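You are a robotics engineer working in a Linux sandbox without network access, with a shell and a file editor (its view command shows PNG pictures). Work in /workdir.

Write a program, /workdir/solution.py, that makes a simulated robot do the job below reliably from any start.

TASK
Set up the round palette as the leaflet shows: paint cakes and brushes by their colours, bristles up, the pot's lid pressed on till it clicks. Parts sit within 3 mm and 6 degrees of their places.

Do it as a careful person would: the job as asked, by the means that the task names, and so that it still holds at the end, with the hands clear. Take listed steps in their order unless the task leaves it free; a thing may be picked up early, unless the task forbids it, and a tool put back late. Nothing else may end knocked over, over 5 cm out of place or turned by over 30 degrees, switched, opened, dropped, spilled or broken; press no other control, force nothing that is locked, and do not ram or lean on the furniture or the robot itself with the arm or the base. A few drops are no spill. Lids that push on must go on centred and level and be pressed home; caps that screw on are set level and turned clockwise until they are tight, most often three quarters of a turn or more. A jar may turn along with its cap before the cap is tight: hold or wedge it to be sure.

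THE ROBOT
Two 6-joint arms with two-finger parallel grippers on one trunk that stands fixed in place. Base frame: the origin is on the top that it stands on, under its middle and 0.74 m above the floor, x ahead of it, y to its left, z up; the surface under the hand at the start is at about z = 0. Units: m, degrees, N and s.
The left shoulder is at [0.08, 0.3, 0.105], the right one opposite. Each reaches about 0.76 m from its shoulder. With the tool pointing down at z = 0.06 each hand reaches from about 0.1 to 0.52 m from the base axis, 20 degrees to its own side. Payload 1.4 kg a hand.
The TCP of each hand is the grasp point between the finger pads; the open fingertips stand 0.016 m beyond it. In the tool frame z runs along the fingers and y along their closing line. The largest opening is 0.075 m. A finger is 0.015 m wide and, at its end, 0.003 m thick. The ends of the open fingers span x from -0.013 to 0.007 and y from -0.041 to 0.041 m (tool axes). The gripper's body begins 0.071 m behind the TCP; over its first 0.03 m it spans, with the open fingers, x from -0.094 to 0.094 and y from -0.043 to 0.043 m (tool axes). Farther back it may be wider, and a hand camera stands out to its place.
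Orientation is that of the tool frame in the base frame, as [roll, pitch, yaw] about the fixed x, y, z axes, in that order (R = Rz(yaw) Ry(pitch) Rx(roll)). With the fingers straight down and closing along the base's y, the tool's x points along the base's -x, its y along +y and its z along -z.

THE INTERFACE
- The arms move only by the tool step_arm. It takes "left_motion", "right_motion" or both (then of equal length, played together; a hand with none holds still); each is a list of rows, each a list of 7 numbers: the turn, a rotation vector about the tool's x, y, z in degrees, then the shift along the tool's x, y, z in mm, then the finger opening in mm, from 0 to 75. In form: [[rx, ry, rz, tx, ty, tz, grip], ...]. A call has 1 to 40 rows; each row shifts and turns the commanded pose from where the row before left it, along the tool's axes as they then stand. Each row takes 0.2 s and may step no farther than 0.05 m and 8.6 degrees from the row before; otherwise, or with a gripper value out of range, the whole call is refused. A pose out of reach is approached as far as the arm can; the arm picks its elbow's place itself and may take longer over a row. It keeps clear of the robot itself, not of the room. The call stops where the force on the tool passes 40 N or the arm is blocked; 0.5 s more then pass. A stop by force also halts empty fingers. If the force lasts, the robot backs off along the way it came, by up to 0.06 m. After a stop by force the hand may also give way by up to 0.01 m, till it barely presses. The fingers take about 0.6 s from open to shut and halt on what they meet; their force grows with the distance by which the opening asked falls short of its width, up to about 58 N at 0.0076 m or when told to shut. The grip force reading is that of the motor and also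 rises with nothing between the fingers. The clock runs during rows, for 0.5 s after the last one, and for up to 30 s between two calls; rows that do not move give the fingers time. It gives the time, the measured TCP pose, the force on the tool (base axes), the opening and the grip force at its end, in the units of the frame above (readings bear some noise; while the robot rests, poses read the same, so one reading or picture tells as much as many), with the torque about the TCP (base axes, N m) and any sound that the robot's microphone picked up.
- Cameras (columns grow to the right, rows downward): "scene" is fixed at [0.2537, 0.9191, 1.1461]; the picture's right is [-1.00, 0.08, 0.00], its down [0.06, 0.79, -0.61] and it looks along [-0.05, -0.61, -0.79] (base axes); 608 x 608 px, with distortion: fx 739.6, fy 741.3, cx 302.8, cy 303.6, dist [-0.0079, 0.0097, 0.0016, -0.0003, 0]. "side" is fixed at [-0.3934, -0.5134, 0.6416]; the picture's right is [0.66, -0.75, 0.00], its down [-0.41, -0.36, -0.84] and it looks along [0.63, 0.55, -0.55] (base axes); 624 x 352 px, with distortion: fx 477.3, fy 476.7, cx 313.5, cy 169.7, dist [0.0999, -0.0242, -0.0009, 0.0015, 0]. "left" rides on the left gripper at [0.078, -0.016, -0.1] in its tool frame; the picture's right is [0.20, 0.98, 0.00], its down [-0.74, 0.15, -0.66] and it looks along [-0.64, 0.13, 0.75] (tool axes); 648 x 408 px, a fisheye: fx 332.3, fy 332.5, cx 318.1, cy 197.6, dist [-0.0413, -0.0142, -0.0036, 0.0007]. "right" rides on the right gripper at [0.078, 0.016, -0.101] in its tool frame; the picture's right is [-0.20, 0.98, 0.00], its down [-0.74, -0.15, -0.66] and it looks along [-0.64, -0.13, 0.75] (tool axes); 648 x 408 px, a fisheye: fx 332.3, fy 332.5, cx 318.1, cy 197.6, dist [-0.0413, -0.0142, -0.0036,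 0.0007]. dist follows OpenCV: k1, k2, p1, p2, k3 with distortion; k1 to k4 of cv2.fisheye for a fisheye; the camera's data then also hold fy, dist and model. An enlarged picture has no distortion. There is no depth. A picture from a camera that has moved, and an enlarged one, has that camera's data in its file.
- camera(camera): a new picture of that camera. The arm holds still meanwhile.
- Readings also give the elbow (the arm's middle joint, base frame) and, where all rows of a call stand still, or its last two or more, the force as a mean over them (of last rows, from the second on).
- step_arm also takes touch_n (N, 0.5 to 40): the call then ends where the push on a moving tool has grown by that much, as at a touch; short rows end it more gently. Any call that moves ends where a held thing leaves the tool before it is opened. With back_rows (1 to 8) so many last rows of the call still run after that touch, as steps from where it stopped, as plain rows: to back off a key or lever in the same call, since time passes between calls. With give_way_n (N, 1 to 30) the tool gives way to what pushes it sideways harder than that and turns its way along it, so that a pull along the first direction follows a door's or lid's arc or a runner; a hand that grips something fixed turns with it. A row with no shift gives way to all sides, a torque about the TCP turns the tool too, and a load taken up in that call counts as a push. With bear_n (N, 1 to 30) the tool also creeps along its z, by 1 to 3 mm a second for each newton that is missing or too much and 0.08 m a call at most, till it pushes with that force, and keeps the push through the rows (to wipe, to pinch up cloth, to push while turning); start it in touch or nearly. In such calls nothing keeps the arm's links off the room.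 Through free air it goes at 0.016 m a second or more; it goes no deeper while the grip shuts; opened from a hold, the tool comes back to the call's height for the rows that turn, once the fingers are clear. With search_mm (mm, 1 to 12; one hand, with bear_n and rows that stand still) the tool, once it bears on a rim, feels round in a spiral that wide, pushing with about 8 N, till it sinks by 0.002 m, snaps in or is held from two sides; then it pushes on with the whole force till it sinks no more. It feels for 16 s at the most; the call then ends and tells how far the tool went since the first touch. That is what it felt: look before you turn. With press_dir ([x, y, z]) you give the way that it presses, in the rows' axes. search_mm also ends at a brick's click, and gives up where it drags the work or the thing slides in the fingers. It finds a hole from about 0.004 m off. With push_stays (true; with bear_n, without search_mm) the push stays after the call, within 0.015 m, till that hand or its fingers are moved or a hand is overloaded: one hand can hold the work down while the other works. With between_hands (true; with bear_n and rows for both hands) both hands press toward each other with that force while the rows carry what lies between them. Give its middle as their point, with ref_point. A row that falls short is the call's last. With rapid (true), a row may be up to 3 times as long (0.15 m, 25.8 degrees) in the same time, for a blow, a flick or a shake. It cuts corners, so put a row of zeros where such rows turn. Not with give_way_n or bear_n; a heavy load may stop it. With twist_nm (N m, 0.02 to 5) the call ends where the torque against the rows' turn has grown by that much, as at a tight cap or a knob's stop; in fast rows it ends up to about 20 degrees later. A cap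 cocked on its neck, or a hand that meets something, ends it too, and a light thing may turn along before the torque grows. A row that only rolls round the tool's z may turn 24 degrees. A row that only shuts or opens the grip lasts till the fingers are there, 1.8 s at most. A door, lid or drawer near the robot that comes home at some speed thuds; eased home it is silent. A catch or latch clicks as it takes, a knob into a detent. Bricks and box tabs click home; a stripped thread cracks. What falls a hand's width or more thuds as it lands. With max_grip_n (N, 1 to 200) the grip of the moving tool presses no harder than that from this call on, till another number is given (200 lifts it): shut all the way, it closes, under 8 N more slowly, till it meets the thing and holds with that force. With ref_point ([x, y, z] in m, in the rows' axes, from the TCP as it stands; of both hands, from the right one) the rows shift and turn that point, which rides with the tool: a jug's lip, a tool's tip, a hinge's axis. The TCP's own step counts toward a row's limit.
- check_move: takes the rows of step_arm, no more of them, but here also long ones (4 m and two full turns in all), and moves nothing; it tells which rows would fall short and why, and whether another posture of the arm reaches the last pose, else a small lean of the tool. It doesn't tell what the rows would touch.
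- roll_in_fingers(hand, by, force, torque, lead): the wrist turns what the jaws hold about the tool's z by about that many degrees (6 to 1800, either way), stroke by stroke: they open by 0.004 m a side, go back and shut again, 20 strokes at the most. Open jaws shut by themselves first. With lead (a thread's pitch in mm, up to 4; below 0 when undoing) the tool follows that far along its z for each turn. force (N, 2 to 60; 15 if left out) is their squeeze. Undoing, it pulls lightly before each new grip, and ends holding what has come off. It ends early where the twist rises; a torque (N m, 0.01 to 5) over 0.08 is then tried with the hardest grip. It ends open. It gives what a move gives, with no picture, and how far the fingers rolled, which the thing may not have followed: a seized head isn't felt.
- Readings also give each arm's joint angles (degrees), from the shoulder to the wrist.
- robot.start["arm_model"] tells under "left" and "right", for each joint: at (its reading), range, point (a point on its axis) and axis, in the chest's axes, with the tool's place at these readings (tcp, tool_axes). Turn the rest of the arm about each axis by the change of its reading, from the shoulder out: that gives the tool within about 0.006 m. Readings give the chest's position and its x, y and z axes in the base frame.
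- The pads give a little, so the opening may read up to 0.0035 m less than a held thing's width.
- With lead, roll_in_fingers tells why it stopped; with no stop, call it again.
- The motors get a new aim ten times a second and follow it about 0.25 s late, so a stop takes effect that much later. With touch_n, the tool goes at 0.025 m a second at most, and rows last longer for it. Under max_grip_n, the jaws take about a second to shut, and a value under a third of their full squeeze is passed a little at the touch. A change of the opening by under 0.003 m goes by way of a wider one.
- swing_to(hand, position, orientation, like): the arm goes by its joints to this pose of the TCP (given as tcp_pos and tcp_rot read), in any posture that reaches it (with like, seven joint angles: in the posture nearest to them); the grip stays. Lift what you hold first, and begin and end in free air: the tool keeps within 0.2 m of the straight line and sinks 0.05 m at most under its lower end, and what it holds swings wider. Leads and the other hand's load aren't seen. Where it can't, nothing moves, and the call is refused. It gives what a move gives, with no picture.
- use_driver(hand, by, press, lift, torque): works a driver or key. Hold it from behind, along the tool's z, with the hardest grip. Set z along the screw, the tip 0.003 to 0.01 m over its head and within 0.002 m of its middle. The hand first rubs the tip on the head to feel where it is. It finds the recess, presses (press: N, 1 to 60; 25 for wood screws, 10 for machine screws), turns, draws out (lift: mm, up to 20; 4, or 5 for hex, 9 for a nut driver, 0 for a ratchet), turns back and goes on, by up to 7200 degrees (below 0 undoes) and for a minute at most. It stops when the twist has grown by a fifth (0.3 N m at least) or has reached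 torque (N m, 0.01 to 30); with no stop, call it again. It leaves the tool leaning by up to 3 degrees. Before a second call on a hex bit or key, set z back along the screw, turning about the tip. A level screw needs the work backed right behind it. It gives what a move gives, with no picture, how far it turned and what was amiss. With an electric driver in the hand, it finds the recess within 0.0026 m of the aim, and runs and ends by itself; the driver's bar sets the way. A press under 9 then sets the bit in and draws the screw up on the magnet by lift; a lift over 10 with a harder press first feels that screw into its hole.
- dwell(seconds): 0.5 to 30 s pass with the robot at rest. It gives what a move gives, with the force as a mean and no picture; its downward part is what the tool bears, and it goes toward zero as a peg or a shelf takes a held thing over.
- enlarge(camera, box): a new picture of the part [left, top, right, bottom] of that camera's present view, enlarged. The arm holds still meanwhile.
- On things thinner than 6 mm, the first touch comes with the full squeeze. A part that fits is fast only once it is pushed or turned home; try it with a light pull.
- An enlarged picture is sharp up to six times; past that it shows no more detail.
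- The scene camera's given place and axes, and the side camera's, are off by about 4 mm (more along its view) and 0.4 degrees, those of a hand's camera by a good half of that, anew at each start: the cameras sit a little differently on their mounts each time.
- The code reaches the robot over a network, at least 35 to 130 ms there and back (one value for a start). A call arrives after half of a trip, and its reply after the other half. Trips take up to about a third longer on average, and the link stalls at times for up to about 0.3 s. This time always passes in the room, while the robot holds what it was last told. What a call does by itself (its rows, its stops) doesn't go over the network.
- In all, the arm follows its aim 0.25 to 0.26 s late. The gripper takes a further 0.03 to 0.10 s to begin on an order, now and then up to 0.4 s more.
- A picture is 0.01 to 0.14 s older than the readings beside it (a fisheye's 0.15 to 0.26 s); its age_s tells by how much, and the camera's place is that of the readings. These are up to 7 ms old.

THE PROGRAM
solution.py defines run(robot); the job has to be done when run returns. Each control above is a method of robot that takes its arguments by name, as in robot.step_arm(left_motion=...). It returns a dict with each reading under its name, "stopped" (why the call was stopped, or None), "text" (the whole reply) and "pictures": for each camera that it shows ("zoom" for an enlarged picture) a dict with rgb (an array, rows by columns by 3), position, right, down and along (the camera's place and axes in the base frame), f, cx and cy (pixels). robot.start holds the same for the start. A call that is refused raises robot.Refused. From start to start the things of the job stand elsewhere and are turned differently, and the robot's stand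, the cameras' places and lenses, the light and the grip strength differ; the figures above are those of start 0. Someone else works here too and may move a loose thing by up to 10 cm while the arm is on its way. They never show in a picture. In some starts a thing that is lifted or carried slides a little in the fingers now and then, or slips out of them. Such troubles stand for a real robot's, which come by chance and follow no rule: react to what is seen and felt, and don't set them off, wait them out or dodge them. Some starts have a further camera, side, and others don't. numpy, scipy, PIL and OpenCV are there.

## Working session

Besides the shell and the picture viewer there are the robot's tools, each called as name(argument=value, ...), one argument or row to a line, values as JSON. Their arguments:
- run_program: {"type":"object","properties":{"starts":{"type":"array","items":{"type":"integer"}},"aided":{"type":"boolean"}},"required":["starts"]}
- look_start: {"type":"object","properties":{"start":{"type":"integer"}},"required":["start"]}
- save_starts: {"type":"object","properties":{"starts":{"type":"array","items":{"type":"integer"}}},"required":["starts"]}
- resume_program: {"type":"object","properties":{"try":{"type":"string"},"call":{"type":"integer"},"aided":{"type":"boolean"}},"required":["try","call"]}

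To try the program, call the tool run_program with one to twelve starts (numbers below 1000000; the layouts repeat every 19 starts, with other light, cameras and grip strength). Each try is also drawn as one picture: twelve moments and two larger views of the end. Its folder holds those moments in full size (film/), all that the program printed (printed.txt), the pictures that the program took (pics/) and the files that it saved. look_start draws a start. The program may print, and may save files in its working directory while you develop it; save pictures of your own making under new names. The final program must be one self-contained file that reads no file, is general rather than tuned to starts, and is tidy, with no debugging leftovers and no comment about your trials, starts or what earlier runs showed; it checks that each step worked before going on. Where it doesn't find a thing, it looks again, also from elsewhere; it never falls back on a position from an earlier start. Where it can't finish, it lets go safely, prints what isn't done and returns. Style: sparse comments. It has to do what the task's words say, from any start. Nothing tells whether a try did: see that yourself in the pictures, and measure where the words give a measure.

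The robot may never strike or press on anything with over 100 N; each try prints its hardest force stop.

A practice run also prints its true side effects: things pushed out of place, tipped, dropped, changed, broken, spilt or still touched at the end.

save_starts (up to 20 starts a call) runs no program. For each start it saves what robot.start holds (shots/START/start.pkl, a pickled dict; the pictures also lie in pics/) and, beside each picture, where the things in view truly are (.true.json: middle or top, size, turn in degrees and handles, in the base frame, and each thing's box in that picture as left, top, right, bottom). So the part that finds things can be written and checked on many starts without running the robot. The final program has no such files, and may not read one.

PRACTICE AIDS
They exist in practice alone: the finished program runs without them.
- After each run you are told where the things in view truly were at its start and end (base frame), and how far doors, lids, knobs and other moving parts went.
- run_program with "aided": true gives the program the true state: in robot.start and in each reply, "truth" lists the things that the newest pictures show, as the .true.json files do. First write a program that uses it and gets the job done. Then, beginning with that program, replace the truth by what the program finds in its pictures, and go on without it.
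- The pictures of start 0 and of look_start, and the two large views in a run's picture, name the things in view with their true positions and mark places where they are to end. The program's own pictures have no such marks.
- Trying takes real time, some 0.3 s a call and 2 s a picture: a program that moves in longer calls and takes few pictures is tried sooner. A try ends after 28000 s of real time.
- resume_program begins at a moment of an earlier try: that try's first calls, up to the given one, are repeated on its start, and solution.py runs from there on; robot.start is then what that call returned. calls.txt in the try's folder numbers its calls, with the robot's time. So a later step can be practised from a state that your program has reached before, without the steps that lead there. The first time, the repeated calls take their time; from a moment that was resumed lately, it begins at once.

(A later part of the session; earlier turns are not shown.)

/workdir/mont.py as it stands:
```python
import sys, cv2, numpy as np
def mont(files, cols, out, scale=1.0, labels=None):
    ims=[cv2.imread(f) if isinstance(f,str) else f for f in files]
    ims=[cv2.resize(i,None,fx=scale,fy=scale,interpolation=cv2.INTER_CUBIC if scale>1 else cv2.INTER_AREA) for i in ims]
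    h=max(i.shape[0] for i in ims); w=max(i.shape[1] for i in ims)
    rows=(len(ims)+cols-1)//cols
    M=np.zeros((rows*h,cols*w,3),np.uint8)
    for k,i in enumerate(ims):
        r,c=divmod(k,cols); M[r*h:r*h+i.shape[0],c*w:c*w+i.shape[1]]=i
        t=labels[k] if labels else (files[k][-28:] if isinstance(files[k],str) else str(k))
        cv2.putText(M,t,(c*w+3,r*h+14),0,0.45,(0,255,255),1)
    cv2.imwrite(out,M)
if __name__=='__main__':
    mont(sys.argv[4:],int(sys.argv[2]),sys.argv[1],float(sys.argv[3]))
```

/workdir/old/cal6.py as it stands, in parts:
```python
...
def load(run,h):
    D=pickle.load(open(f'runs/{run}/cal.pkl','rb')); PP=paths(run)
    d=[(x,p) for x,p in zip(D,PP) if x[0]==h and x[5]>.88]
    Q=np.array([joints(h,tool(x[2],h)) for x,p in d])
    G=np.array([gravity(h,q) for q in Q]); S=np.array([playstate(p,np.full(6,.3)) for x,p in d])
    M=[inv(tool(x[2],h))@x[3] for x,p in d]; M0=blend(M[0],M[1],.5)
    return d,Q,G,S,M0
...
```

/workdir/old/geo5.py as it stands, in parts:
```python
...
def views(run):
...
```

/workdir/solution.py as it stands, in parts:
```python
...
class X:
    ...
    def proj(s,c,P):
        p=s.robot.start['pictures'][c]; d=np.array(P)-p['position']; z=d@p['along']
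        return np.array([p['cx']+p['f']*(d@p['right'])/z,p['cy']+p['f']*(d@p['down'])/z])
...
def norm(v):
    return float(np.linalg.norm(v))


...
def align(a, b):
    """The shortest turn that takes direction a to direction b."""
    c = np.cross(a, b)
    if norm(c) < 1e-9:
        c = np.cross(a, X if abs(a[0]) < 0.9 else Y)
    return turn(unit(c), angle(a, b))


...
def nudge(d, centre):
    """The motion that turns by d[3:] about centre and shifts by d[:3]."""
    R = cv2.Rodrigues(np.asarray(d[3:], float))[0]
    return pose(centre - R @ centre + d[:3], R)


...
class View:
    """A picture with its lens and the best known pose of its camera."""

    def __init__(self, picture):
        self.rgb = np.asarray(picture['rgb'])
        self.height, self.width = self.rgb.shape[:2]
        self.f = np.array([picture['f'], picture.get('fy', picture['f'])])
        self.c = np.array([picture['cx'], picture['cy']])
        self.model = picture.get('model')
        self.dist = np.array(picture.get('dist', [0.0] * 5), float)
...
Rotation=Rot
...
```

```bash
cd /workdir && rm src/*.py && cat > src/a_base.py <<'E'
"""Sets up the round palette: twelve paint cakes, the dish, the pot and its lid, and three brushes."""
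import copy
import itertools

import cv2
import numpy as np
from scipy.optimize import least_squares
from scipy.spatial.transform import Rotation

X, Y, Z = np.eye(3)
DOWN = np.diag([-1.0, 1.0, -1.0])


class Setback(Exception):
    """A step that did not work out and may be tried again."""


# Geometry

def length(v):
    return np.linalg.norm(v, axis=-1)


def unit(v):
    v = np.asarray(v, float)
    return v / np.maximum(length(v), 1e-12)[..., None]


def about(axis, degrees):
    """Turns about the x (0), y (1) or z (2) axis."""
    a = np.radians(degrees)
    R = np.zeros(np.shape(a) + (3, 3))
    i, j = (axis + 1) % 3, (axis + 2) % 3
    R[..., axis, axis] = 1
    R[..., i, i] = R[..., j, j] = np.cos(a)
    R[..., j, i], R[..., i, j] = np.sin(a), -np.sin(a)
    return R


def spin(vector):
    return cv2.Rodrigues(np.asarray(vector, float))[0]


def rotvec(R):
    return Rotation.from_matrix(R).as_rotvec()


def angle(a, b):
    return np.degrees(np.arccos(np.clip((unit(a) * unit(b)).sum(-1), -1, 1)))


def bearing(v):
    return np.degrees(np.arctan2(v[..., 1], v[..., 0]))


def heading(degrees):
    return about(2, degrees)[..., 0]


def align(a, b):
    """The shortest turn that takes direction a to direction b."""
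    c = np.cross(a, b)
    if length(c) < 1e-9:
        c = np.cross(a, X if abs(a[0]) < 0.9 else Y)
    return spin(unit(c) * np.radians(angle(a, b)))


def pose(p=(0, 0, 0), R=np.eye(3)):
    T = np.zeros(np.broadcast_shapes(np.shape(p)[:-1], np.shape(R)[:-2]) + (4, 4))
    T[..., :3, :3], T[..., :3, 3], T[..., 3, 3] = R, p, 1
    return T


def inv(T):
    R = np.swapaxes(T[..., :3, :3], -1, -2)
    return pose(-(R @ T[..., :3, 3:])[..., 0], R)


def apply(T, P):
    P = np.asarray(P, float)
    return P @ np.swapaxes(T[..., :3, :3], -1, -2) + (T[..., :3, 3] if P.ndim == 1 or T.ndim == 2 else T[..., None, :3, 3])


def shifted(T, d):
    return pose(T[..., :3, 3] + d, T[..., :3, :3])


def nudge(d, centre):
    """The motion that turns by d[3:] about centre and shifts by d[:3]."""
    R = spin(d[3:])
    return pose(centre - R @ centre + d[:3], R)


def motion(A, B, centre):
    """The nudge about centre that takes pose A to pose B."""
    D = B @ inv(A)
    return np.concatenate([apply(D, centre) - centre, rotvec(D[..., :3, :3])], -1)


def between(A, B, t):
    return nudge(t * motion(A, B, A[:3, 3]), A[:3, 3]) @ A


def apart(A, B):
    """The distance and the angle between two poses."""
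    D = inv(A) @ B
    return length(D[..., :3, 3]), np.degrees(length(rotvec(D[..., :3, :3])))


def grid(*axes):
    return np.stack(np.meshgrid(*axes, indexing='ij'), -1).reshape(-1, len(axes))


def ring(n):
    return heading(np.arange(n) * 360 / n)


def drum(T, radius, height, n=24):
    """Points round both ends of a cylinder."""
    return apply(T, np.concatenate([radius * ring(n), radius * ring(n) + height * Z]))


# Pictures

class View:
    """A picture with its lens and the best known pose of its camera."""

    def __init__(self, picture):
        self.rgb = np.asarray(picture['rgb'])
        self.size = np.array(self.rgb.shape[1::-1])
        self.f = np.array([picture['f'], picture.get('fy', picture['f'])])
        self.c = np.array([picture['cx'], picture['cy']])
        self.model = picture.get('model')
        self.dist = np.array(picture.get('dist', [0.0] * 5), float)
        axes = np.array([picture['right'], picture['down'], picture['along']], float).T
        self.T = pose(picture['position'], Rotation.from_matrix(axes).as_matrix())
        self.smooth = cv2.GaussianBlur(self.rgb.astype(np.float32), (0, 0), 0.8)
        self.free = np.zeros(self.rgb.shape[:2], np.uint8)
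        self.free[2:-2, 2:-2] = 1
        if self.model == 'fisheye':
            black = (self.rgb.max(2) < 6).astype(np.uint8)
            black[:, self.size[0] // 8:-self.size[0] // 8] = 0
            self.free[cv2.dilate(black, np.ones((9, 9), np.uint8)) > 0] = 0

    @property
    def eye(self):
        return self.T[:3, 3]

    def depth(self, P):
        return (P - self.eye) @ self.T[:3, 2]

    def project(self, P):
        q = (np.asarray(P, float) - self.eye) @ self.T[:3, :3]
        k = self.dist
        if self.model == 'fisheye':
            r = np.maximum(np.hypot(q[..., 0], q[..., 1]), 1e-9)
            t = np.arctan2(r, q[..., 2])
            s = np.minimum(t, 1.3) ** 2
            xy = q[..., :2] * (t * (1 + s * (k[0] + s * (k[1] + s * (k[2] + s * k[3])))) / r)[..., None]
        else:
            xy = q[..., :2] / np.maximum(q[..., 2:], 1e-3)
            if self.model:
                x, y = xy[..., 0], xy[..., 1]
                s = np.minimum(x * x + y * y, 1.0)
                g = 1 + s * (k[0] + s * (k[1] + s * k[4]))
                xy = np.stack([x * g + 2 * k[2] * x * y + k[3] * (s + 2 * x * x),
                               y * g + k[2] * (s + 2 * y * y) + 2 * k[3] * x * y], -1)
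        return np.clip(xy * self.f + self.c, -9000, 9000)

    def rays(self, uv):
        xy = ((np.asarray(uv, float) - self.c) / self.f).reshape(-1, 1, 2)
        if self.model == 'fisheye':
            xy = cv2.fisheye.undistortPoints(xy, np.eye(3), self.dist[:4])
        elif self.model:
            xy = cv2.undistortPoints(xy, np.eye(3), self.dist)
        d = np.concatenate([xy[:, 0], np.ones((len(xy), 1))], 1)
        return (unit(d) @ self.T[:3, :3].T).reshape(np.shape(uv)[:-1] + (3,))

    def on_level(self, uv, z):
        d = self.rays(uv)
        return self.eye + d * ((z - self.eye[2]) / np.minimum(d[..., 2:], -0.05))

    def sample(self, uv, image=None):
        image = self.smooth if image is None else image
        flat = np.asarray(uv, np.float32).reshape(-1, 2)
        out = np.zeros((len(flat),) + image.shape[2:], np.float32)
        for i in range(0, len(flat), 30000):
            out[i:i + 30000] = cv2.remap(image, flat[None, i:i + 30000], None, cv2.INTER_LINEAR,
                                         borderMode=cv2.BORDER_REPLICATE)[0]
        return out.reshape(np.shape(uv)[:-1] + image.shape[2:])

    def shows(self, P):
        """Which points are in the picture and not behind the robot."""
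        i = np.rint(np.clip(self.project(P), 0, self.size - 1)).astype(int)
        return (self.free[i[..., 1], i[..., 0]] > 0) & (self.depth(P) > 0.01)

    def blank(self, mask, P, margin=0):
        """Clears the convex outline of the points, and a margin in pixels round it, from a mask."""
        P = P[self.depth(P) > 0.005]
        if len(P) > 2:
            hull = cv2.convexHull(np.rint(self.project(P)).astype(np.int32))
            cv2.fillConvexPoly(mask, hull, 0)
            if margin:
                cv2.polylines(mask, [hull], True, 0, int(2 * margin))
E
cat > src/b_vision.py <<'E'


# Colours

RING = 'pink red orange yellow white grey black brown green teal blue purple'.split()
TINTS = {
    'pink': (205, 122, 152), 'red': (165, 45, 42), 'orange': (205, 108, 42), 'yellow': (208, 170, 45),
    'white': (212, 212, 208), 'grey': (134, 135, 137), 'black': (44, 44, 46), 'brown': (96, 62, 42),
    'green': (62, 126, 56), 'teal': (46, 132, 132), 'blue': (52, 80, 150), 'purple': (92, 58, 125),
    'slate': (70, 100, 125), 'mint': (135, 178, 160),
    'plate': (200, 196, 180), 'board': (168, 142, 100), 'table': (100, 128, 104),
}


def tone(rgb):
    """Two chroma coordinates and log brightness."""
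    c = np.asarray(rgb, np.float32) + 10
    total = c.sum(-1)
    return np.stack([(c[..., 0] - c[..., 1]) / total, (c[..., 0] + c[..., 1] - 2 * c[..., 2]) / (1.73 * total),
                     np.log(total / 3)], -1)


def unlike(tones, tint):
    """The distance from a reference colour; shade counts for little."""
    ref = tone(TINTS[tint])
    d = tones - ref
    strength = np.hypot(*ref[:2])
    along = ref[:2] / max(strength, 1e-6)
    a = (d[..., 0] * along[0] + d[..., 1] * along[1]) / (0.02 + 0.17 * strength)
    b = (d[..., 1] * along[0] - d[..., 0] * along[1]) / (0.02 + 0.05 * strength)
    return np.sqrt(a * a + b * b + (d[..., 2] / np.where(d[..., 2] < 0, 0.4, 0.25)) ** 2)


# Fitting models to edges

class Edges:
    """Points on a model's edges with their tangents, outward ways, inner colours and weights, and its tubes."""

    def __init__(self):
        self.rows, self.tubes = [], []

    def add(self, P, tangent, out, tint, weight):
        if len(P):
            self.rows.append((P, tangent + 0 * P, out + 0 * P, np.full(len(P), tint, object), np.full(len(P), weight)))

    def line(self, a, b, out, tint, n, weight=1.0):
        a, b = np.array(a, float), np.array(b, float)
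        self.add(a + np.outer((np.arange(n) + 0.5) / n, b - a), unit(b - a), np.asarray(out, float), tint, weight)

    def circle(self, c, radius, tint='', n=24, weight=1.0, facing=None):
        radial = ring(n)
        if facing is not None:
            radial = radial[radial @ unit(facing * [1, 1, 0]) > 0.2]
        self.add(c + radius * radial, np.cross(Z, radial), radial, tint, weight)

    def outline(self, c, radius, height, eye, tint, n=48, weight=1.0, fillet=0.001, ends=(-1, 1)):
        """The silhouette of a cylinder with rounded edges that stands on c."""
        radial = ring(n)
        tangent = np.cross(Z, radial)
        for end in ends:
            P = c + (radius - fillet) * radial + Z * (height - fillet if end > 0 else fillet)
            m = unit(np.cross(tangent, P - eye))
            m *= np.sign((m * radial).sum(1))[:, None]
            keep = m[:, 2] * end > 0
            self.add((P + fillet * m)[keep], tangent[keep], m[keep], tint, weight)
        far = length((eye - c)[:2])
        count = min(30, int(height * n / (2 * np.pi * radius) * min(1.0, far / length(eye - c) + 0.1)))
        for side in (-1, 1) if far > radius and count else ():
            m = heading(bearing(eye - c) + side * np.degrees(np.arccos(radius / far)))
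            self.line(c + radius * m, c + radius * m + height * Z, m, tint, count, weight)

    def placed(self, T):
        P, tangent, out, tint, weight = (np.concatenate(column) for column in zip(*self.rows))
        return apply(T, P), tangent @ T[:3, :3].T, out @ T[:3, :3].T, tint, weight


def hidden(P, eye, tubes, margin=0.0008):
    """Which points lie behind one of the tubes (pose, inner radius, outer radius, height)."""
    out = np.zeros(len(P), bool)
    skip = 0.003 / length(eye - P)
    for T, inner, outer, height in tubes:
        A = (P - T[:3, 3]) @ T[:3, :3]
        D = (eye - P) @ T[:3, :3]
        rise = np.where(np.abs(D[:, 2]) < 1e-9, 1e-9, D[:, 2])
        ta, tb = -A[:, 2] / rise, (height - A[:, 2]) / rise
        t0, t1 = np.maximum(np.minimum(ta, tb), skip), np.minimum(np.maximum(ta, tb), 1)
        near = np.clip(-(A[:, :2] * D[:, :2]).sum(1) / ((D[:, :2] ** 2).sum(1) + 1e-12), t0, t1)
        r = [length(A[:, :2] + t[:, None] * D[:, :2]) for t in (near, t0, t1)]
        own = (np.abs(length(A[:, :2]) - (inner + outer) / 2) < (outer - inner) / 2 + 2e-4) \
            & (np.abs(A[:, 2] - height / 2) < height / 2 + 2e-4)
        m = np.where(own, -0.001, margin)
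        out |= (t1 > t0) & (r[0] < outer + m) & (np.maximum(r[1], r[2]) > inner - m)
    return out


def expected_edges(view, model, T, tubes):
    edges = model(apply(inv(T), view.eye))
    P, tangent, out, tint, weight = edges.placed(T)
    keep = view.shows(P)
    keep[keep] = ~hidden(P[keep], view.eye, list(tubes) + [(T @ own[0],) + own[1:] for own in edges.tubes])
    P, tangent, out = P[keep], tangent[keep], out[keep]
    uv = view.project(P)
    normal = unit(view.project(P + 1e-4 * tangent) - uv)[:, ::-1] * [1, -1]
    normal *= np.where(((view.project(P + 1e-4 * out) - uv) * normal).sum(1) < 0, -1, 1)[:, None]
    return P, uv, normal, tint[keep], weight[keep]


def find_edges(view, uv, normal, tint, reach):
    """How far along each normal the likeliest edge lies, and how clear it is."""
    s = np.arange(-reach - 2.5, reach + 2.6, 0.5)
    line = view.sample(uv[:, None] + s[None, :, None] * normal[:, None])
    slope = length(line[:, 6:-4] - line[:, 4:-6])
    s, strength, tones = s[5:-5], slope.copy(), tone(line)
    for name in set(tint) - {''}:
        k = tint == name
        d = unlike(tones[k], name)
        inside, outside = d[:, :-10], d[:, 10:]
        strength[k] *= np.clip(0.3 + 0.7 * (outside - inside), 0.02, 1) / (1 + (inside / 3.0) ** 4)
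    peak = np.zeros_like(strength)
    peak[:, 1:-1] = strength[:, 1:-1] * (slope[:, 1:-1] >= slope[:, :-2]) * (slope[:, 1:-1] > slope[:, 2:])
    k = np.clip((np.sqrt(peak) * np.exp(-0.5 * (s / (0.9 * reach)) ** 2)).argmax(1), 1, len(s) - 2)
    i = np.arange(len(uv))
    a, b, c = slope[i, k - 1], slope[i, k], slope[i, k + 1]
    return s[k] + 0.25 * np.clip((a - c) / np.minimum(a - 2 * b + c, -1e-6), -1, 1), np.clip((peak[i, k] - 1.5) / 6, 0, 1)


class Fit:
    """A fitted pose with the weight of the edges that bear it out, of those expected, and its covariance."""

    def __init__(self, T, count, total, spread):
        self.T, self.count, self.total, self.spread = T, count, total, spread
        self.share = count / max(total, 1.0)


def track(views, model, T, sigma, reaches, tubes=(), centre=(0, 0, 0), axes=None, prior=None, slack=1e-6):
    """Fits a model's pose to the edges in the views.

    sigma is how far its centre may shift along the axes (m) and it may turn about them (degrees) from the
    prior pose; slack is how far each camera may be off (m); reaches are the search widths (pixels).
    """
    prior = T if prior is None else prior
    centre = apply(prior, centre)
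    scale = np.kron(np.eye(2), prior[:3, :3] if axes is None else axes) * np.r_[sigma[:3], np.radians(sigma[3:])]
    x = np.r_[np.linalg.solve(scale, motion(prior, T, centre)), np.zeros(2 * len(views))]
    for reach in reaches:
        T = nudge(scale @ x[:6], centre) @ prior
        pivot = centre + (scale @ x[:6])[:3]
        steps = [nudge(column * 0.01, pivot) for column in scale.T]
        rows, errors, weights, total = [], [], [], 0.0
        for i, view in enumerate(views):
            P, uv, normal, tint, weight = expected_edges(view, model, T, tubes)
            if len(P):
                J = np.zeros((len(P), len(x)))
                J[:, :6] = np.stack([((view.project(apply(S, P)) - uv) * normal).sum(1) * 100 for S in steps], 1)
                give = slack * view.f[0] / length(pivot - view.eye)
                J[:, 6 + 2 * i:8 + 2 * i] = give * normal
                error, clear = find_edges(view, uv + give * x[6 + 2 * i:8 + 2 * i], normal, tint, reach)
                rows.append(J)
                errors.append(error)
                weights.append(weight * clear)
                total += weight.sum()
        if not rows:
            return Fit(T, 0.0, 0.0, scale @ scale.T)
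        J, e, w = np.concatenate(rows), np.concatenate(errors), np.concatenate(weights)
        dx = np.zeros(len(x))
        for width in np.geomspace(reach, max(0.5, reach / 5), 6):
            k = w / (1 + ((e - J @ dx) / width) ** 2) ** 2
            H = J.T @ (J * k[:, None]) + np.eye(len(x))
            dx = np.linalg.solve(H, J.T @ (k * e) - x)
        x = x + dx
    count = (w / (1 + ((e - J @ dx) / 0.9) ** 4)).sum()
    return Fit(nudge(scale @ x[:6], centre) @ prior, count, total, scale @ np.linalg.inv(H)[:6, :6] @ scale.T)
E
cat > src/d_arm.py <<'E'


# The arms

SIDE = {'left': 1, 'right': -1}
UPPER, FORE, BEND, WRIST = 0.264, 0.2522, 13.77, 0.074
HAND = np.array([0.044, 0.0, 0.1664])
LIMITS = np.array([[-138, -80, 32, -80, -80, -112], [138, 110, 168, 81, 80, 112]])
MASSES = np.array([1.3, 1.0, 0.45, 0.4, 0.7])

# A finger's outline in two convex pieces: x, thickness and z in the tool frame.
FINGER_TIP = np.array([[0.004, 0.002, 0.0158], [-0.007, 0.002, 0.0158], [0.006, 0.0046, 0.003],
                       [0.006, 0.0064, -0.007], [-0.028, 0.0064, -0.007]])
FINGER_ROOT = np.array([[0.006, 0.0064, -0.007], [-0.028, 0.0064, -0.007], [0.008, 0.023, -0.05],
                        [-0.046, 0.02, -0.034], [-0.094, 0.023, -0.06], [0.008, 0.023, -0.075], [-0.094, 0.023, -0.075]])


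def chain(q):
    """The tool's pose, the shoulder, elbow, wrist and wrist centre, and the joints' axes, from the arm's base."""
    q = np.moveaxis(q, -1, 0)
    R0 = about(2, q[0])
    R1 = R0 @ about(1, q[1] + q[2] + q[3])
    R = R1 @ about(0, q[4]) @ about(2, q[5])
    shoulder = 0.02 * R0[..., 0]
    elbow = shoulder + UPPER * (R0 @ about(1, q[1]))[..., 2]
    wrist = elbow + FORE * (R0 @ about(1, q[1] + q[2] - BEND))[..., 2]
    centre = wrist + WRIST * R1[..., 2]
    axes = np.stack([R0[..., 2], R0[..., 1], R0[..., 1], R0[..., 1], R1[..., 0], R[..., 2]], -2)
    return pose(centre + R @ HAND, R), np.stack([shoulder, elbow, wrist, centre], -2), axes


def joints(T):
    """The joint angles for a tool pose; past the arm's reach, those of the stretched arm."""
    centre = T[..., :3, 3] - T[..., :3, :3] @ HAND
    yaw = bearing(centre)
    M = about(2, -yaw) @ T[..., :3, :3]
    pitch = np.degrees(np.arctan2(M[..., 0, 2], M[..., 2, 2])) % 360
    M = about(1, -pitch) @ M
    r = length(centre[..., :2]) - 0.02 - WRIST * np.sin(np.radians(pitch))
    z = centre[..., 2] - WRIST * np.cos(np.radians(pitch))
    fold = np.arccos(np.clip((r * r + z * z - UPPER ** 2 - FORE ** 2) / (2 * UPPER * FORE), -1, 1))
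    lift = np.degrees(np.arctan2(r, z) - np.arctan2(FORE * np.sin(fold), UPPER + FORE * np.cos(fold)))
    elbow = np.degrees(fold) + BEND
    return np.stack([yaw, lift, elbow, pitch - lift - elbow, np.degrees(np.arctan2(-M[..., 1, 2], M[..., 2, 2])),
                     np.degrees(np.arctan2(-M[..., 0, 1], M[..., 0, 0]))], -1)


def gravity(q):
    """The torque of the links' weight about each joint."""
    T, points, axes = chain(q)
    shoulder, elbow, wrist, centre = np.moveaxis(points, -2, 0)
    places = np.stack([(shoulder + elbow) / 2, (elbow + wrist) / 2, (wrist + centre) / 2,
                       centre + 0.02 * T[..., :3, 2], apply(T, [-0.036, 0, -0.08])], -2)
    torques = [0 * q[..., 0]]
    for j, pivot in enumerate([shoulder, elbow, wrist, centre, centre]):
        moment = MASSES[j:] @ (places[..., j:, :] - pivot[..., None, :])
        torques.append((np.cross(moment, -9.81 * Z) * axes[..., j + 1, :]).sum(-1))
    return np.stack(torques, -1)


def leeway(q):
    """The degrees left to the nearest joint limit."""
    return np.minimum(q - LIMITS[0], LIMITS[1] - q).min(-1)


def finger_pieces(opening):
    return [np.concatenate([piece * [1, side, 1], piece * [1, 0, 1]]) + side * opening / 2 * Y
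            for side in (-1, 1) for piece in (FINGER_TIP, FINGER_ROOT)]


def finger_model(opening):
    def model(eye):
        edges = Edges()
        for side in (-1, 1):
            def at(x, y, z):
                return x, side * (y + opening / 2), z
            edges.line(at(0.0061, 0.0048, 0.002), at(0.0061, 0.0067, -0.008), side * Y, 'black', 8)
            edges.line(at(0.0063, 0.0099, -0.0185), at(0.0065, 0.0167, -0.035), side * Y, 'black', 10)
            edges.line(at(-0.0102, 0.0004, 0.0114), at(-0.0296, 0.0012, -0.0092), -side * Y, 'black', 16)
            edges.line(at(0.0015, 0.0003, 0.0158), at(-0.005, 0.0003, 0.0158), Z, 'black', 4)
            edges.line(at(0.0025, 0.0005, 0.0158), at(0.0025, 0.0016, 0.0158), Z, 'black', 2, 2.0)
        return edges
    return model


class Calibration:
    """Where the tool and its camera truly are for given readings.

    The rows of the state are the base's pose, the camera's mount, and for each joint its offset, its sag under
    load, its backlash and its scale error.
    """
    USUAL = np.array([[0] * 6, [0] * 6, [0] * 6, [0, 0.05, 0, 0.2, 0.15, 0], [0.1, 0, 0, 0.12, 0.1, 0], [0] * 6])
    SIGMA = np.array([[0.02, 0.015, 0.008, 0.012, 0.015, 0.015], [0.003, 0.003, 0.003, 0.005, 0.005, 0.005],
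                      [1, 1, 1, 4, 2.5, 3], [0.01, 0.04, 0.08, 0.15, 0.15, 0.05],
                      [0.03, 0.02, 0.02, 0.08, 0.08, 0.1], [0.08, 0.15, 0.15, 0.15, 0.15, 0.05]])
    NOISE = np.diag(np.r_[[0.0004] * 3, [0.0015] * 3] ** 2)

    def __init__(self, base, mount):
        self.base, self.mount = base, mount
        self.usual, self.sigma = self.USUAL.copy(), self.SIGMA.copy()
        self.state = self.USUAL.copy()
        self.sightings = []

    @staticmethod
    def loads(q, lash):
        g = gravity(q)
        pressed = np.tanh(g / 0.1)
        pressed[..., 0] = lash
        return np.stack([1 + 0 * q, g, pressed, (q - [0, 30, 100, 50, 0, 0]) / 50], -2)

    def true_base(self, state=None):
        return self.base @ nudge((self.state if state is None else state)[0], np.zeros(3))

    def true_mount(self, state=None):
        return nudge((self.state if state is None else state)[1], np.zeros(3)) @ self.mount

    def true_joints(self, q, lash=0):
        return q + (self.loads(q, lash) * self.state[2:]).sum(-2)

    def set_mount(self, shift):
        self.usual[1, :3] = self.state[1, :3] = shift
        self.sigma[1, :3] = 0.0004

    def add(self, q, lash, lens, camera, centre, spread):
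        """Takes in a camera pose measured with a covariance about centre; lens is its pose on the mount."""
        whiten = np.linalg.inv(np.linalg.cholesky(spread + self.NOISE))
        self.sightings = self.sightings[:12] + self.sightings[12:][-50:] \
            + [(q, self.loads(q, lash), lens @ inv(camera), centre, whiten)]
        q, loads, back, centre, whiten = (np.array(column) for column in zip(*self.sightings))

        def misfit(x):
            state = self.usual + x.reshape(6, 6) * self.sigma
            D = self.true_base(state) @ chain(q + (loads * state[2:]).sum(-2))[0] @ self.true_mount(state) @ back
            d = np.concatenate([(D[:, :3, :3] @ centre[..., None])[..., 0] + D[:, :3, 3] - centre,
                                rotvec(D[:, :3, :3])], 1)
            e = (whiten @ d[..., None])[..., 0]
            return np.r_[(e / (1 + (e / 3) ** 2) ** 0.25).ravel(), x]
        x = least_squares(misfit, ((self.state - self.usual) / self.sigma).ravel(), method='lm', max_nfev=400).x
        self.state = self.usual + x.reshape(6, 6) * self.sigma


class Arm:
    """One arm. Joint angles are as read; poses are true ones."""
    LASH = 0.2

    def __init__(self, robot, hand):
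        self.robot, self.hand = robot, hand
        self.base = pose([0.06, 0.3 * SIDE[hand], 0.105])
        self.gear = None
        self.read(robot.start)
        self.opening = min(self.width, 0.075)
        self.lens = View(robot.start['pictures'][hand])
        self.cal = Calibration(self.base, inv(self.reading) @ self.lens.T)
        self.held = None

    def read(self, reply, way=()):
        R = Rotation.from_euler('xyz', reply[self.hand + '_tcp_rot'], degrees=True).as_matrix()
        self.reading = pose(reply[self.hand + '_tcp_pos'], R)
        self.q = joints(inv(self.base) @ self.reading)
        self.width = reply[self.hand + '_gripper_width']
        self.force = np.array(reply[self.hand + '_wrist_force'])
        for q in [*way, self.q]:
            self.gear = q[0] if self.gear is None else np.clip(self.gear, q[0] - self.LASH, q[0] + self.LASH)
        self.lash = (self.gear - self.q[0]) / self.LASH

    @property
    def tool(self):
        return self.forward(self.q, self.lash)

    def forward(self, q, lash=0):
        return self.cal.true_base() @ chain(self.cal.true_joints(q, lash))[0]

    def solve(self, T, lash=0):
        q = wanted = joints(inv(self.cal.true_base()) @ T)
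        for _ in range(2):
            q = q + wanted - self.cal.true_joints(q, lash)
        return q

    def gripper_balls(self, opening):
        """Balls (x, y, z, radius) that cover the gripper with a margin; the fingers come first."""
        balls = []
        for piece, links in ((FINGER_TIP, ((0, 1, 3), (0, 2, 3), (2, 3, 2), (1, 4, 5))),
                             (FINGER_ROOT, ((0, 2, 4), (1, 3, 3), (3, 4, 4), (0, 3, 3), (2, 4, 6)))):
            for a, b, n in links:
                for x, thick, z in np.linspace(piece[a], piece[b], n):
                    margin = 0.06 * (0.0158 - z)
                    balls += [(x, side * (opening / 2 + y), z, margin) for side in (-1, 1) for y in (0, thick)]
        fingers = len(balls)
        balls += [(x, y, -0.086, 0.022) for x, y in grid(np.linspace(-0.08, -0.006, 4), np.linspace(-0.033, 0.033, 3))]
        balls += [(-0.044, 0, z, 0.038) for z in (-0.115, -0.14, -0.166)]
        camera = self.cal.mount[:3, 3] - 0.012 * self.cal.mount[:3, 2]
        balls += [(*camera, 0.024)] + [(*(camera * t + np.array([-0.044, 0, -0.125]) * (1 - t)), 0.012) for t in (0.4, 0.6, 0.8)]
        return np.array(balls), fingers

    def link_balls(self, q):
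        """Balls that cover the links: the upper arm's four, the forearm's five, and the wrist's."""
        _, points, axes = chain(self.cal.true_joints(q))
        shoulder, elbow, wrist, centre = np.moveaxis(points, -2, 0)
        balls = [(shoulder + t * (elbow - shoulder), 0.04) for t in (0.25, 0.45, 0.65, 0.85)] + [(elbow, 0.058)]
        balls += [(elbow + t * (wrist - elbow), 0.046) for t in (0.25, 0.5, 0.75, 1.0)]
        balls += [(centre - t * axes[..., 4, :], 0.042) for t in (0.0, 0.06)] + [(wrist - 0.04 * axes[..., 4, :], 0.036)]
        return apply(self.cal.true_base(), np.stack([b[0] for b in balls], -2)), np.array([b[1] for b in balls])

    def rows(self, way, pace):
        """Rows that follow a way in joint space, starting and ending gently."""
        way = np.concatenate([[self.q], way])
        way = np.concatenate([np.linspace(a, b, int(np.abs(b - a).max()) + 1, endpoint=False)
                              for a, b in zip(way, way[1:])] + [way[-1:]])
        T = chain(way)[0]
        shift, turn = apart(T[:-1], T[1:])
        cost = np.max([shift / 0.042, turn / 7.5, np.abs(np.diff(way, axis=0)).max(1) / 7.5], 0) / pace + 1e-9
        total = np.r_[0, np.cumsum(cost)]
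        n = int(np.ceil(total[-1] + 2 * min(1.0, total[-1])))
        speed = np.minimum(np.minimum(np.arange(n) + 1, n - np.arange(n)) / 3, 1)
        marks = np.r_[0, np.cumsum(speed)] / speed.sum() * total[-1]
        T = chain(np.stack([np.interp(marks, total, column) for column in way.T], 1))[0]
        D = inv(T[:-1]) @ T[1:]
        return np.c_[np.degrees(rotvec(D[:, :3, :3])), D[:, :3, 3] * 1000, np.full(n, self.opening * 1000)].tolist()

    def still(self, n):
        return [[0, 0, 0, 0, 0, 0, float(self.opening * 1000)]] * n

    def step(self, rows, way=(), **options):
        reply = self.robot.step_arm(**{self.hand + '_motion': rows}, **options)
        self.read(reply, () if reply['stopped'] else way)
        return reply

    def follow(self, way, pace=1.0):
        rows = self.rows(way, pace) + self.still(2)
        for i in range(0, len(rows), 40):
            reply = self.step(rows[i:i + 40], way[:-1] if i + 40 >= len(rows) else ())
            if reply['stopped']:
                raise Setback(reply['stopped'])

    def line(self, A, B):
        n = 1 + int(apart(A, B)[0] / 0.01)
        return self.solve(np.array([between(A, B, t) for t in np.arange(1, n + 1) / n]))

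    def move(self, T, pace=0.4, within=None):
        """Goes straight to a pose; with within (m), corrects till it is that near."""
        for attempt in range(4):
            way = self.line(self.tool, T)
            swing = way[-1, 0] - self.gear
            way[-1] = self.solve(T, self.lash if abs(swing) < 0.05 else -np.sign(swing))
            if leeway(way).min() < -3:
                raise Setback('out of reach')
            self.follow(way, pace)
            shift, turn = apart(self.tool, T)
            if within is None or (shift < within and turn < 0.6):
                break

    def grip(self, opening, force=None):
        self.opening = min(opening, 0.075)
        return self.step(self.still(2), **({'max_grip_n': force} if force else {}))
E
```

```text
(no output)
```

```bash
cd /workdir && python3 - <<'E'
import re
s=open('src/d_arm.py').read()
s=s.replace("/ (2 * UPPER * FORE), -1, 1))","/ (2 * UPPER * FORE), -1, 0.97))")
open('src/d_arm.py','w').write(s)
E
cat > dev.py <<'E'
import glob,pickle,json,sys,time,os
import numpy as np, cv2
from mont import mont
for _f in sorted(glob.glob('/workdir/src/*.py')): exec(compile(open(_f).read(),_f,'exec'))
np.set_printoptions(precision=3,suppress=True,linewidth=170)
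OY={k:o for o,ks in {0:(0,3),-.1:(4,6,7,10,12,16,17,18),-.2:(1,2,5,8,11,13,14,15),.1:(9,)}.items() for k in ks}
def shot(k): return pickle.load(open(f'/workdir/shots/{k}/start.pkl','rb'))
def bgr(v): return np.ascontiguousarray(v.rgb[...,::-1])
def overlay(v,items,sc=1,im=None,tubes=()):
    if im is None: im=cv2.resize(bgr(v),None,fx=sc,fy=sc,interpolation=cv2.INTER_CUBIC)
    for model,T in items:
        P,uv,n,t,w=expected_edges(v,model,T,tubes)
        for p in (uv+.5)*sc-.5: cv2.circle(im,(int(p[0]*8),int(p[1]*8)),6,(255,0,255),-1,cv2.LINE_AA,3)
    return im
def crop(im,c,half):
    c=np.int32(c); im=cv2.copyMakeBorder(im,half,half,half,half,cv2.BORDER_CONSTANT); c=np.clip(c,0,np.array(im.shape[1::-1])-2*half); return im[c[1]:c[1]+2*half,c[0]:c[0]+2*half]
E
cat > /tmp/a.py <<'E'
import sys; sys.path.insert(0,'/workdir')
from dev import *
for k in range(19):
    s=shot(k); oy=OY[k]
    for c in ('scene','right'):
        v=View(s['pictures'][c]); out=[]
        B=grid(np.arange(.19,.48,.01),np.r_[np.arange(-.42,-.15,.01),np.arange(.15,.42,.01)]+oy,[.012])
        T=np.r_[grid(np.arange(-.05,.15,.01),np.arange(-.5,.5,.02)+oy,[0]),grid(np.arange(.51,.7,.01),np.r_[np.arange(-.55,-.25,.02),np.arange(.25,.55,.02)]+oy,[0])]
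        P=np.concatenate([r*ring(30) for r in(.02,.05,.07,.115)])+[.313,oy+.008,.022]
        for nm,Q in(('board',B),('table',T),('plate',P)):
            Q=Q[v.shows(Q)]; t=tone(v.sample(v.project(Q))); t=t[(length((t-tone(TINTS[nm]))[:,:2])<.07)&(t[:,2]>tone(TINTS[nm])[2]-.8)]
            out.append(np.median(t,0)-tone(TINTS[nm]) if len(t)>10 else np.zeros(3))
        print(k,c[0],*[np.round(o*[100,100,1],2) for o in out],end=' | ' if c=='scene' else '\n')
print([tone(TINTS[n]) for n in('board','table','plate')])
E
python3 /tmp/a.py
```

```text
0 s [-1.79 -2.31 -0.04] [1.99 0.02 0.  ] [-1.1  -2.53  0.01] | 0 r [-0.61 -1.41 -0.12] [ 2.89  1.04 -0.14] [ 0.82  1.32 -0.11]
1 s [-1.04 -2.63 -0.19] [ 2.77 -0.76 -0.1 ] [ 0.46 -0.23 -0.35] | 1 r [-0.54 -2.5  -0.11] [ 3.05 -0.56 -0.08] [ 1.1   0.23 -0.24]
2 s [-0.84 -3.03  0.02] [ 3.26 -0.79  0.12] [ 0.97 -0.   -0.09] | 2 r [-2.07 -3.29  0.01] [ 1.71 -1.35  0.06] [-0.27 -0.65 -0.09]
3 s [ 0.18  0.49 -0.05] [ 3.74  3.11 -0.01] [ 1.02  1.12 -0.  ] | 3 r [ 1.1   1.17 -0.15] [ 4.09  3.66 -0.03] [0. 0. 0.]
4 s [ 0.24 -1.39 -0.02] [4.1  0.68 0.05] [1.49 0.35 0.02] | 4 r [ 0.67 -0.07 -0.27] [ 3.67  2.   -0.1 ] [ 1.79  2.48 -0.22]
5 s [-0.23 -1.28 -0.03] [3.48 1.12 0.04] [ 1.29 -0.64 -0.17] | 5 r [ 0.84  0.65 -0.18] [ 4.22  2.86 -0.17] [ 2.25  3.21 -0.24]
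6 s [ 0.37 -1.32 -0.01] [3.97 1.03 0.09] [ 1.21 -2.25  0.  ] | 6 r [-1.7  -2.67 -0.07] [ 1.63 -1.01  0.09] [-0.41 -0.39  0.01]
7 s [-0.5  -0.77 -0.08] [3.3  1.36 0.03] [ 0.03 -0.16 -0.22] | 7 r [ 0.88 -0.34 -0.21] [ 3.92  1.46 -0.05] [ 1.88  2.32 -0.07]
8 s [-1.51 -2.8   0.11] [ 2.69 -0.65  0.19] [ 0.18 -0.2  -0.06] | 8 r [-0.07 -1.44  0.01] [ 3.54  0.68 -0.01] [ 1.47  1.18 -0.02]
9 s [ 0.74 -0.86 -0.34] [ 3.99  1.12 -0.25] [ 1.23 -0.32 -0.32] | 9 r [-0.68 -2.37 -0.06] [ 2.95 -0.44 -0.12] [0. 0. 0.]
10 s [-1.2  -1.58 -0.03] [2.57 0.41 0.07] [-0.08 -0.59 -0.31] | 10 r [-2.03 -2.8  -0.26] [ 1.31 -1.   -0.08] [-0.68 -0.27 -0.16]
11 s [-0.42 -0.32 -0.01] [3.11 1.83 0.04] [ 1.1   2.36 -0.12] | 11 r [-0.81 -0.9  -0.05] [ 2.71  1.31 -0.05] [ 0.58  1.68 -0.14]
12 s [-2.72 -5.61  0.02] [ 1.33 -3.83  0.11] [-0.86 -2.91 -0.04] | 12 r [-1.97 -4.06 -0.11] [ 1.6  -2.32  0.06] [-0.68 -1.87  0.  ]
13 s [-1.64 -3.37  0.14] [ 2.42 -1.35  0.21] [ 0.19 -0.42  0.  ] | 13 r [-0.27 -1.69  0.06] [3.16 0.45 0.11] [ 1.28  1.01 -0.  ]
14 s [-0.78 -1.1  -0.1 ] [ 2.97  1.18 -0.09] [ 0.9   1.78 -0.21] | 14 r [ 0.7   0.05 -0.1 ] [ 4.06  2.39 -0.04] [ 2.26  2.84 -0.28]
15 s [-1.28 -2.02 -0.08] [2.65 0.04 0.03] [ 0.09  0.08 -0.2 ] | 15 r [-1.13 -1.61  0.05] [2.35 0.54 0.06] [ 0.59  1.18 -0.  ]
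16 s [-1.72 -3.9  -0.13] [ 2.07 -2.25 -0.04] [-0.24 -1.31 -0.15] | 16 r [-1.1  -3.2  -0.27] [ 2.3  -1.58 -0.14] [ 0.22 -0.67 -0.17]
17 s [-0.88 -1.13 -0.1 ] [ 2.97  1.22 -0.01] [ 0.74  1.71 -0.13] | 17 r [ 0.11  0.04 -0.21] [ 3.11  2.14 -0.05] [ 1.1   2.5  -0.26]
18 s [-1.17 -1.47 -0.06] [2.85 0.63 0.07] [-0.56 -2.02  0.07] | 18 r [-0.37 -0.74 -0.23] [ 2.88  1.38 -0.07] [ 0.87  1.76 -0.23]
[array([0.059, 0.145, 4.988], dtype=float32), array([-0.077,  0.032,  4.793], dtype=float32), array([0.007, 0.034, 5.308], dtype=float32)]
```

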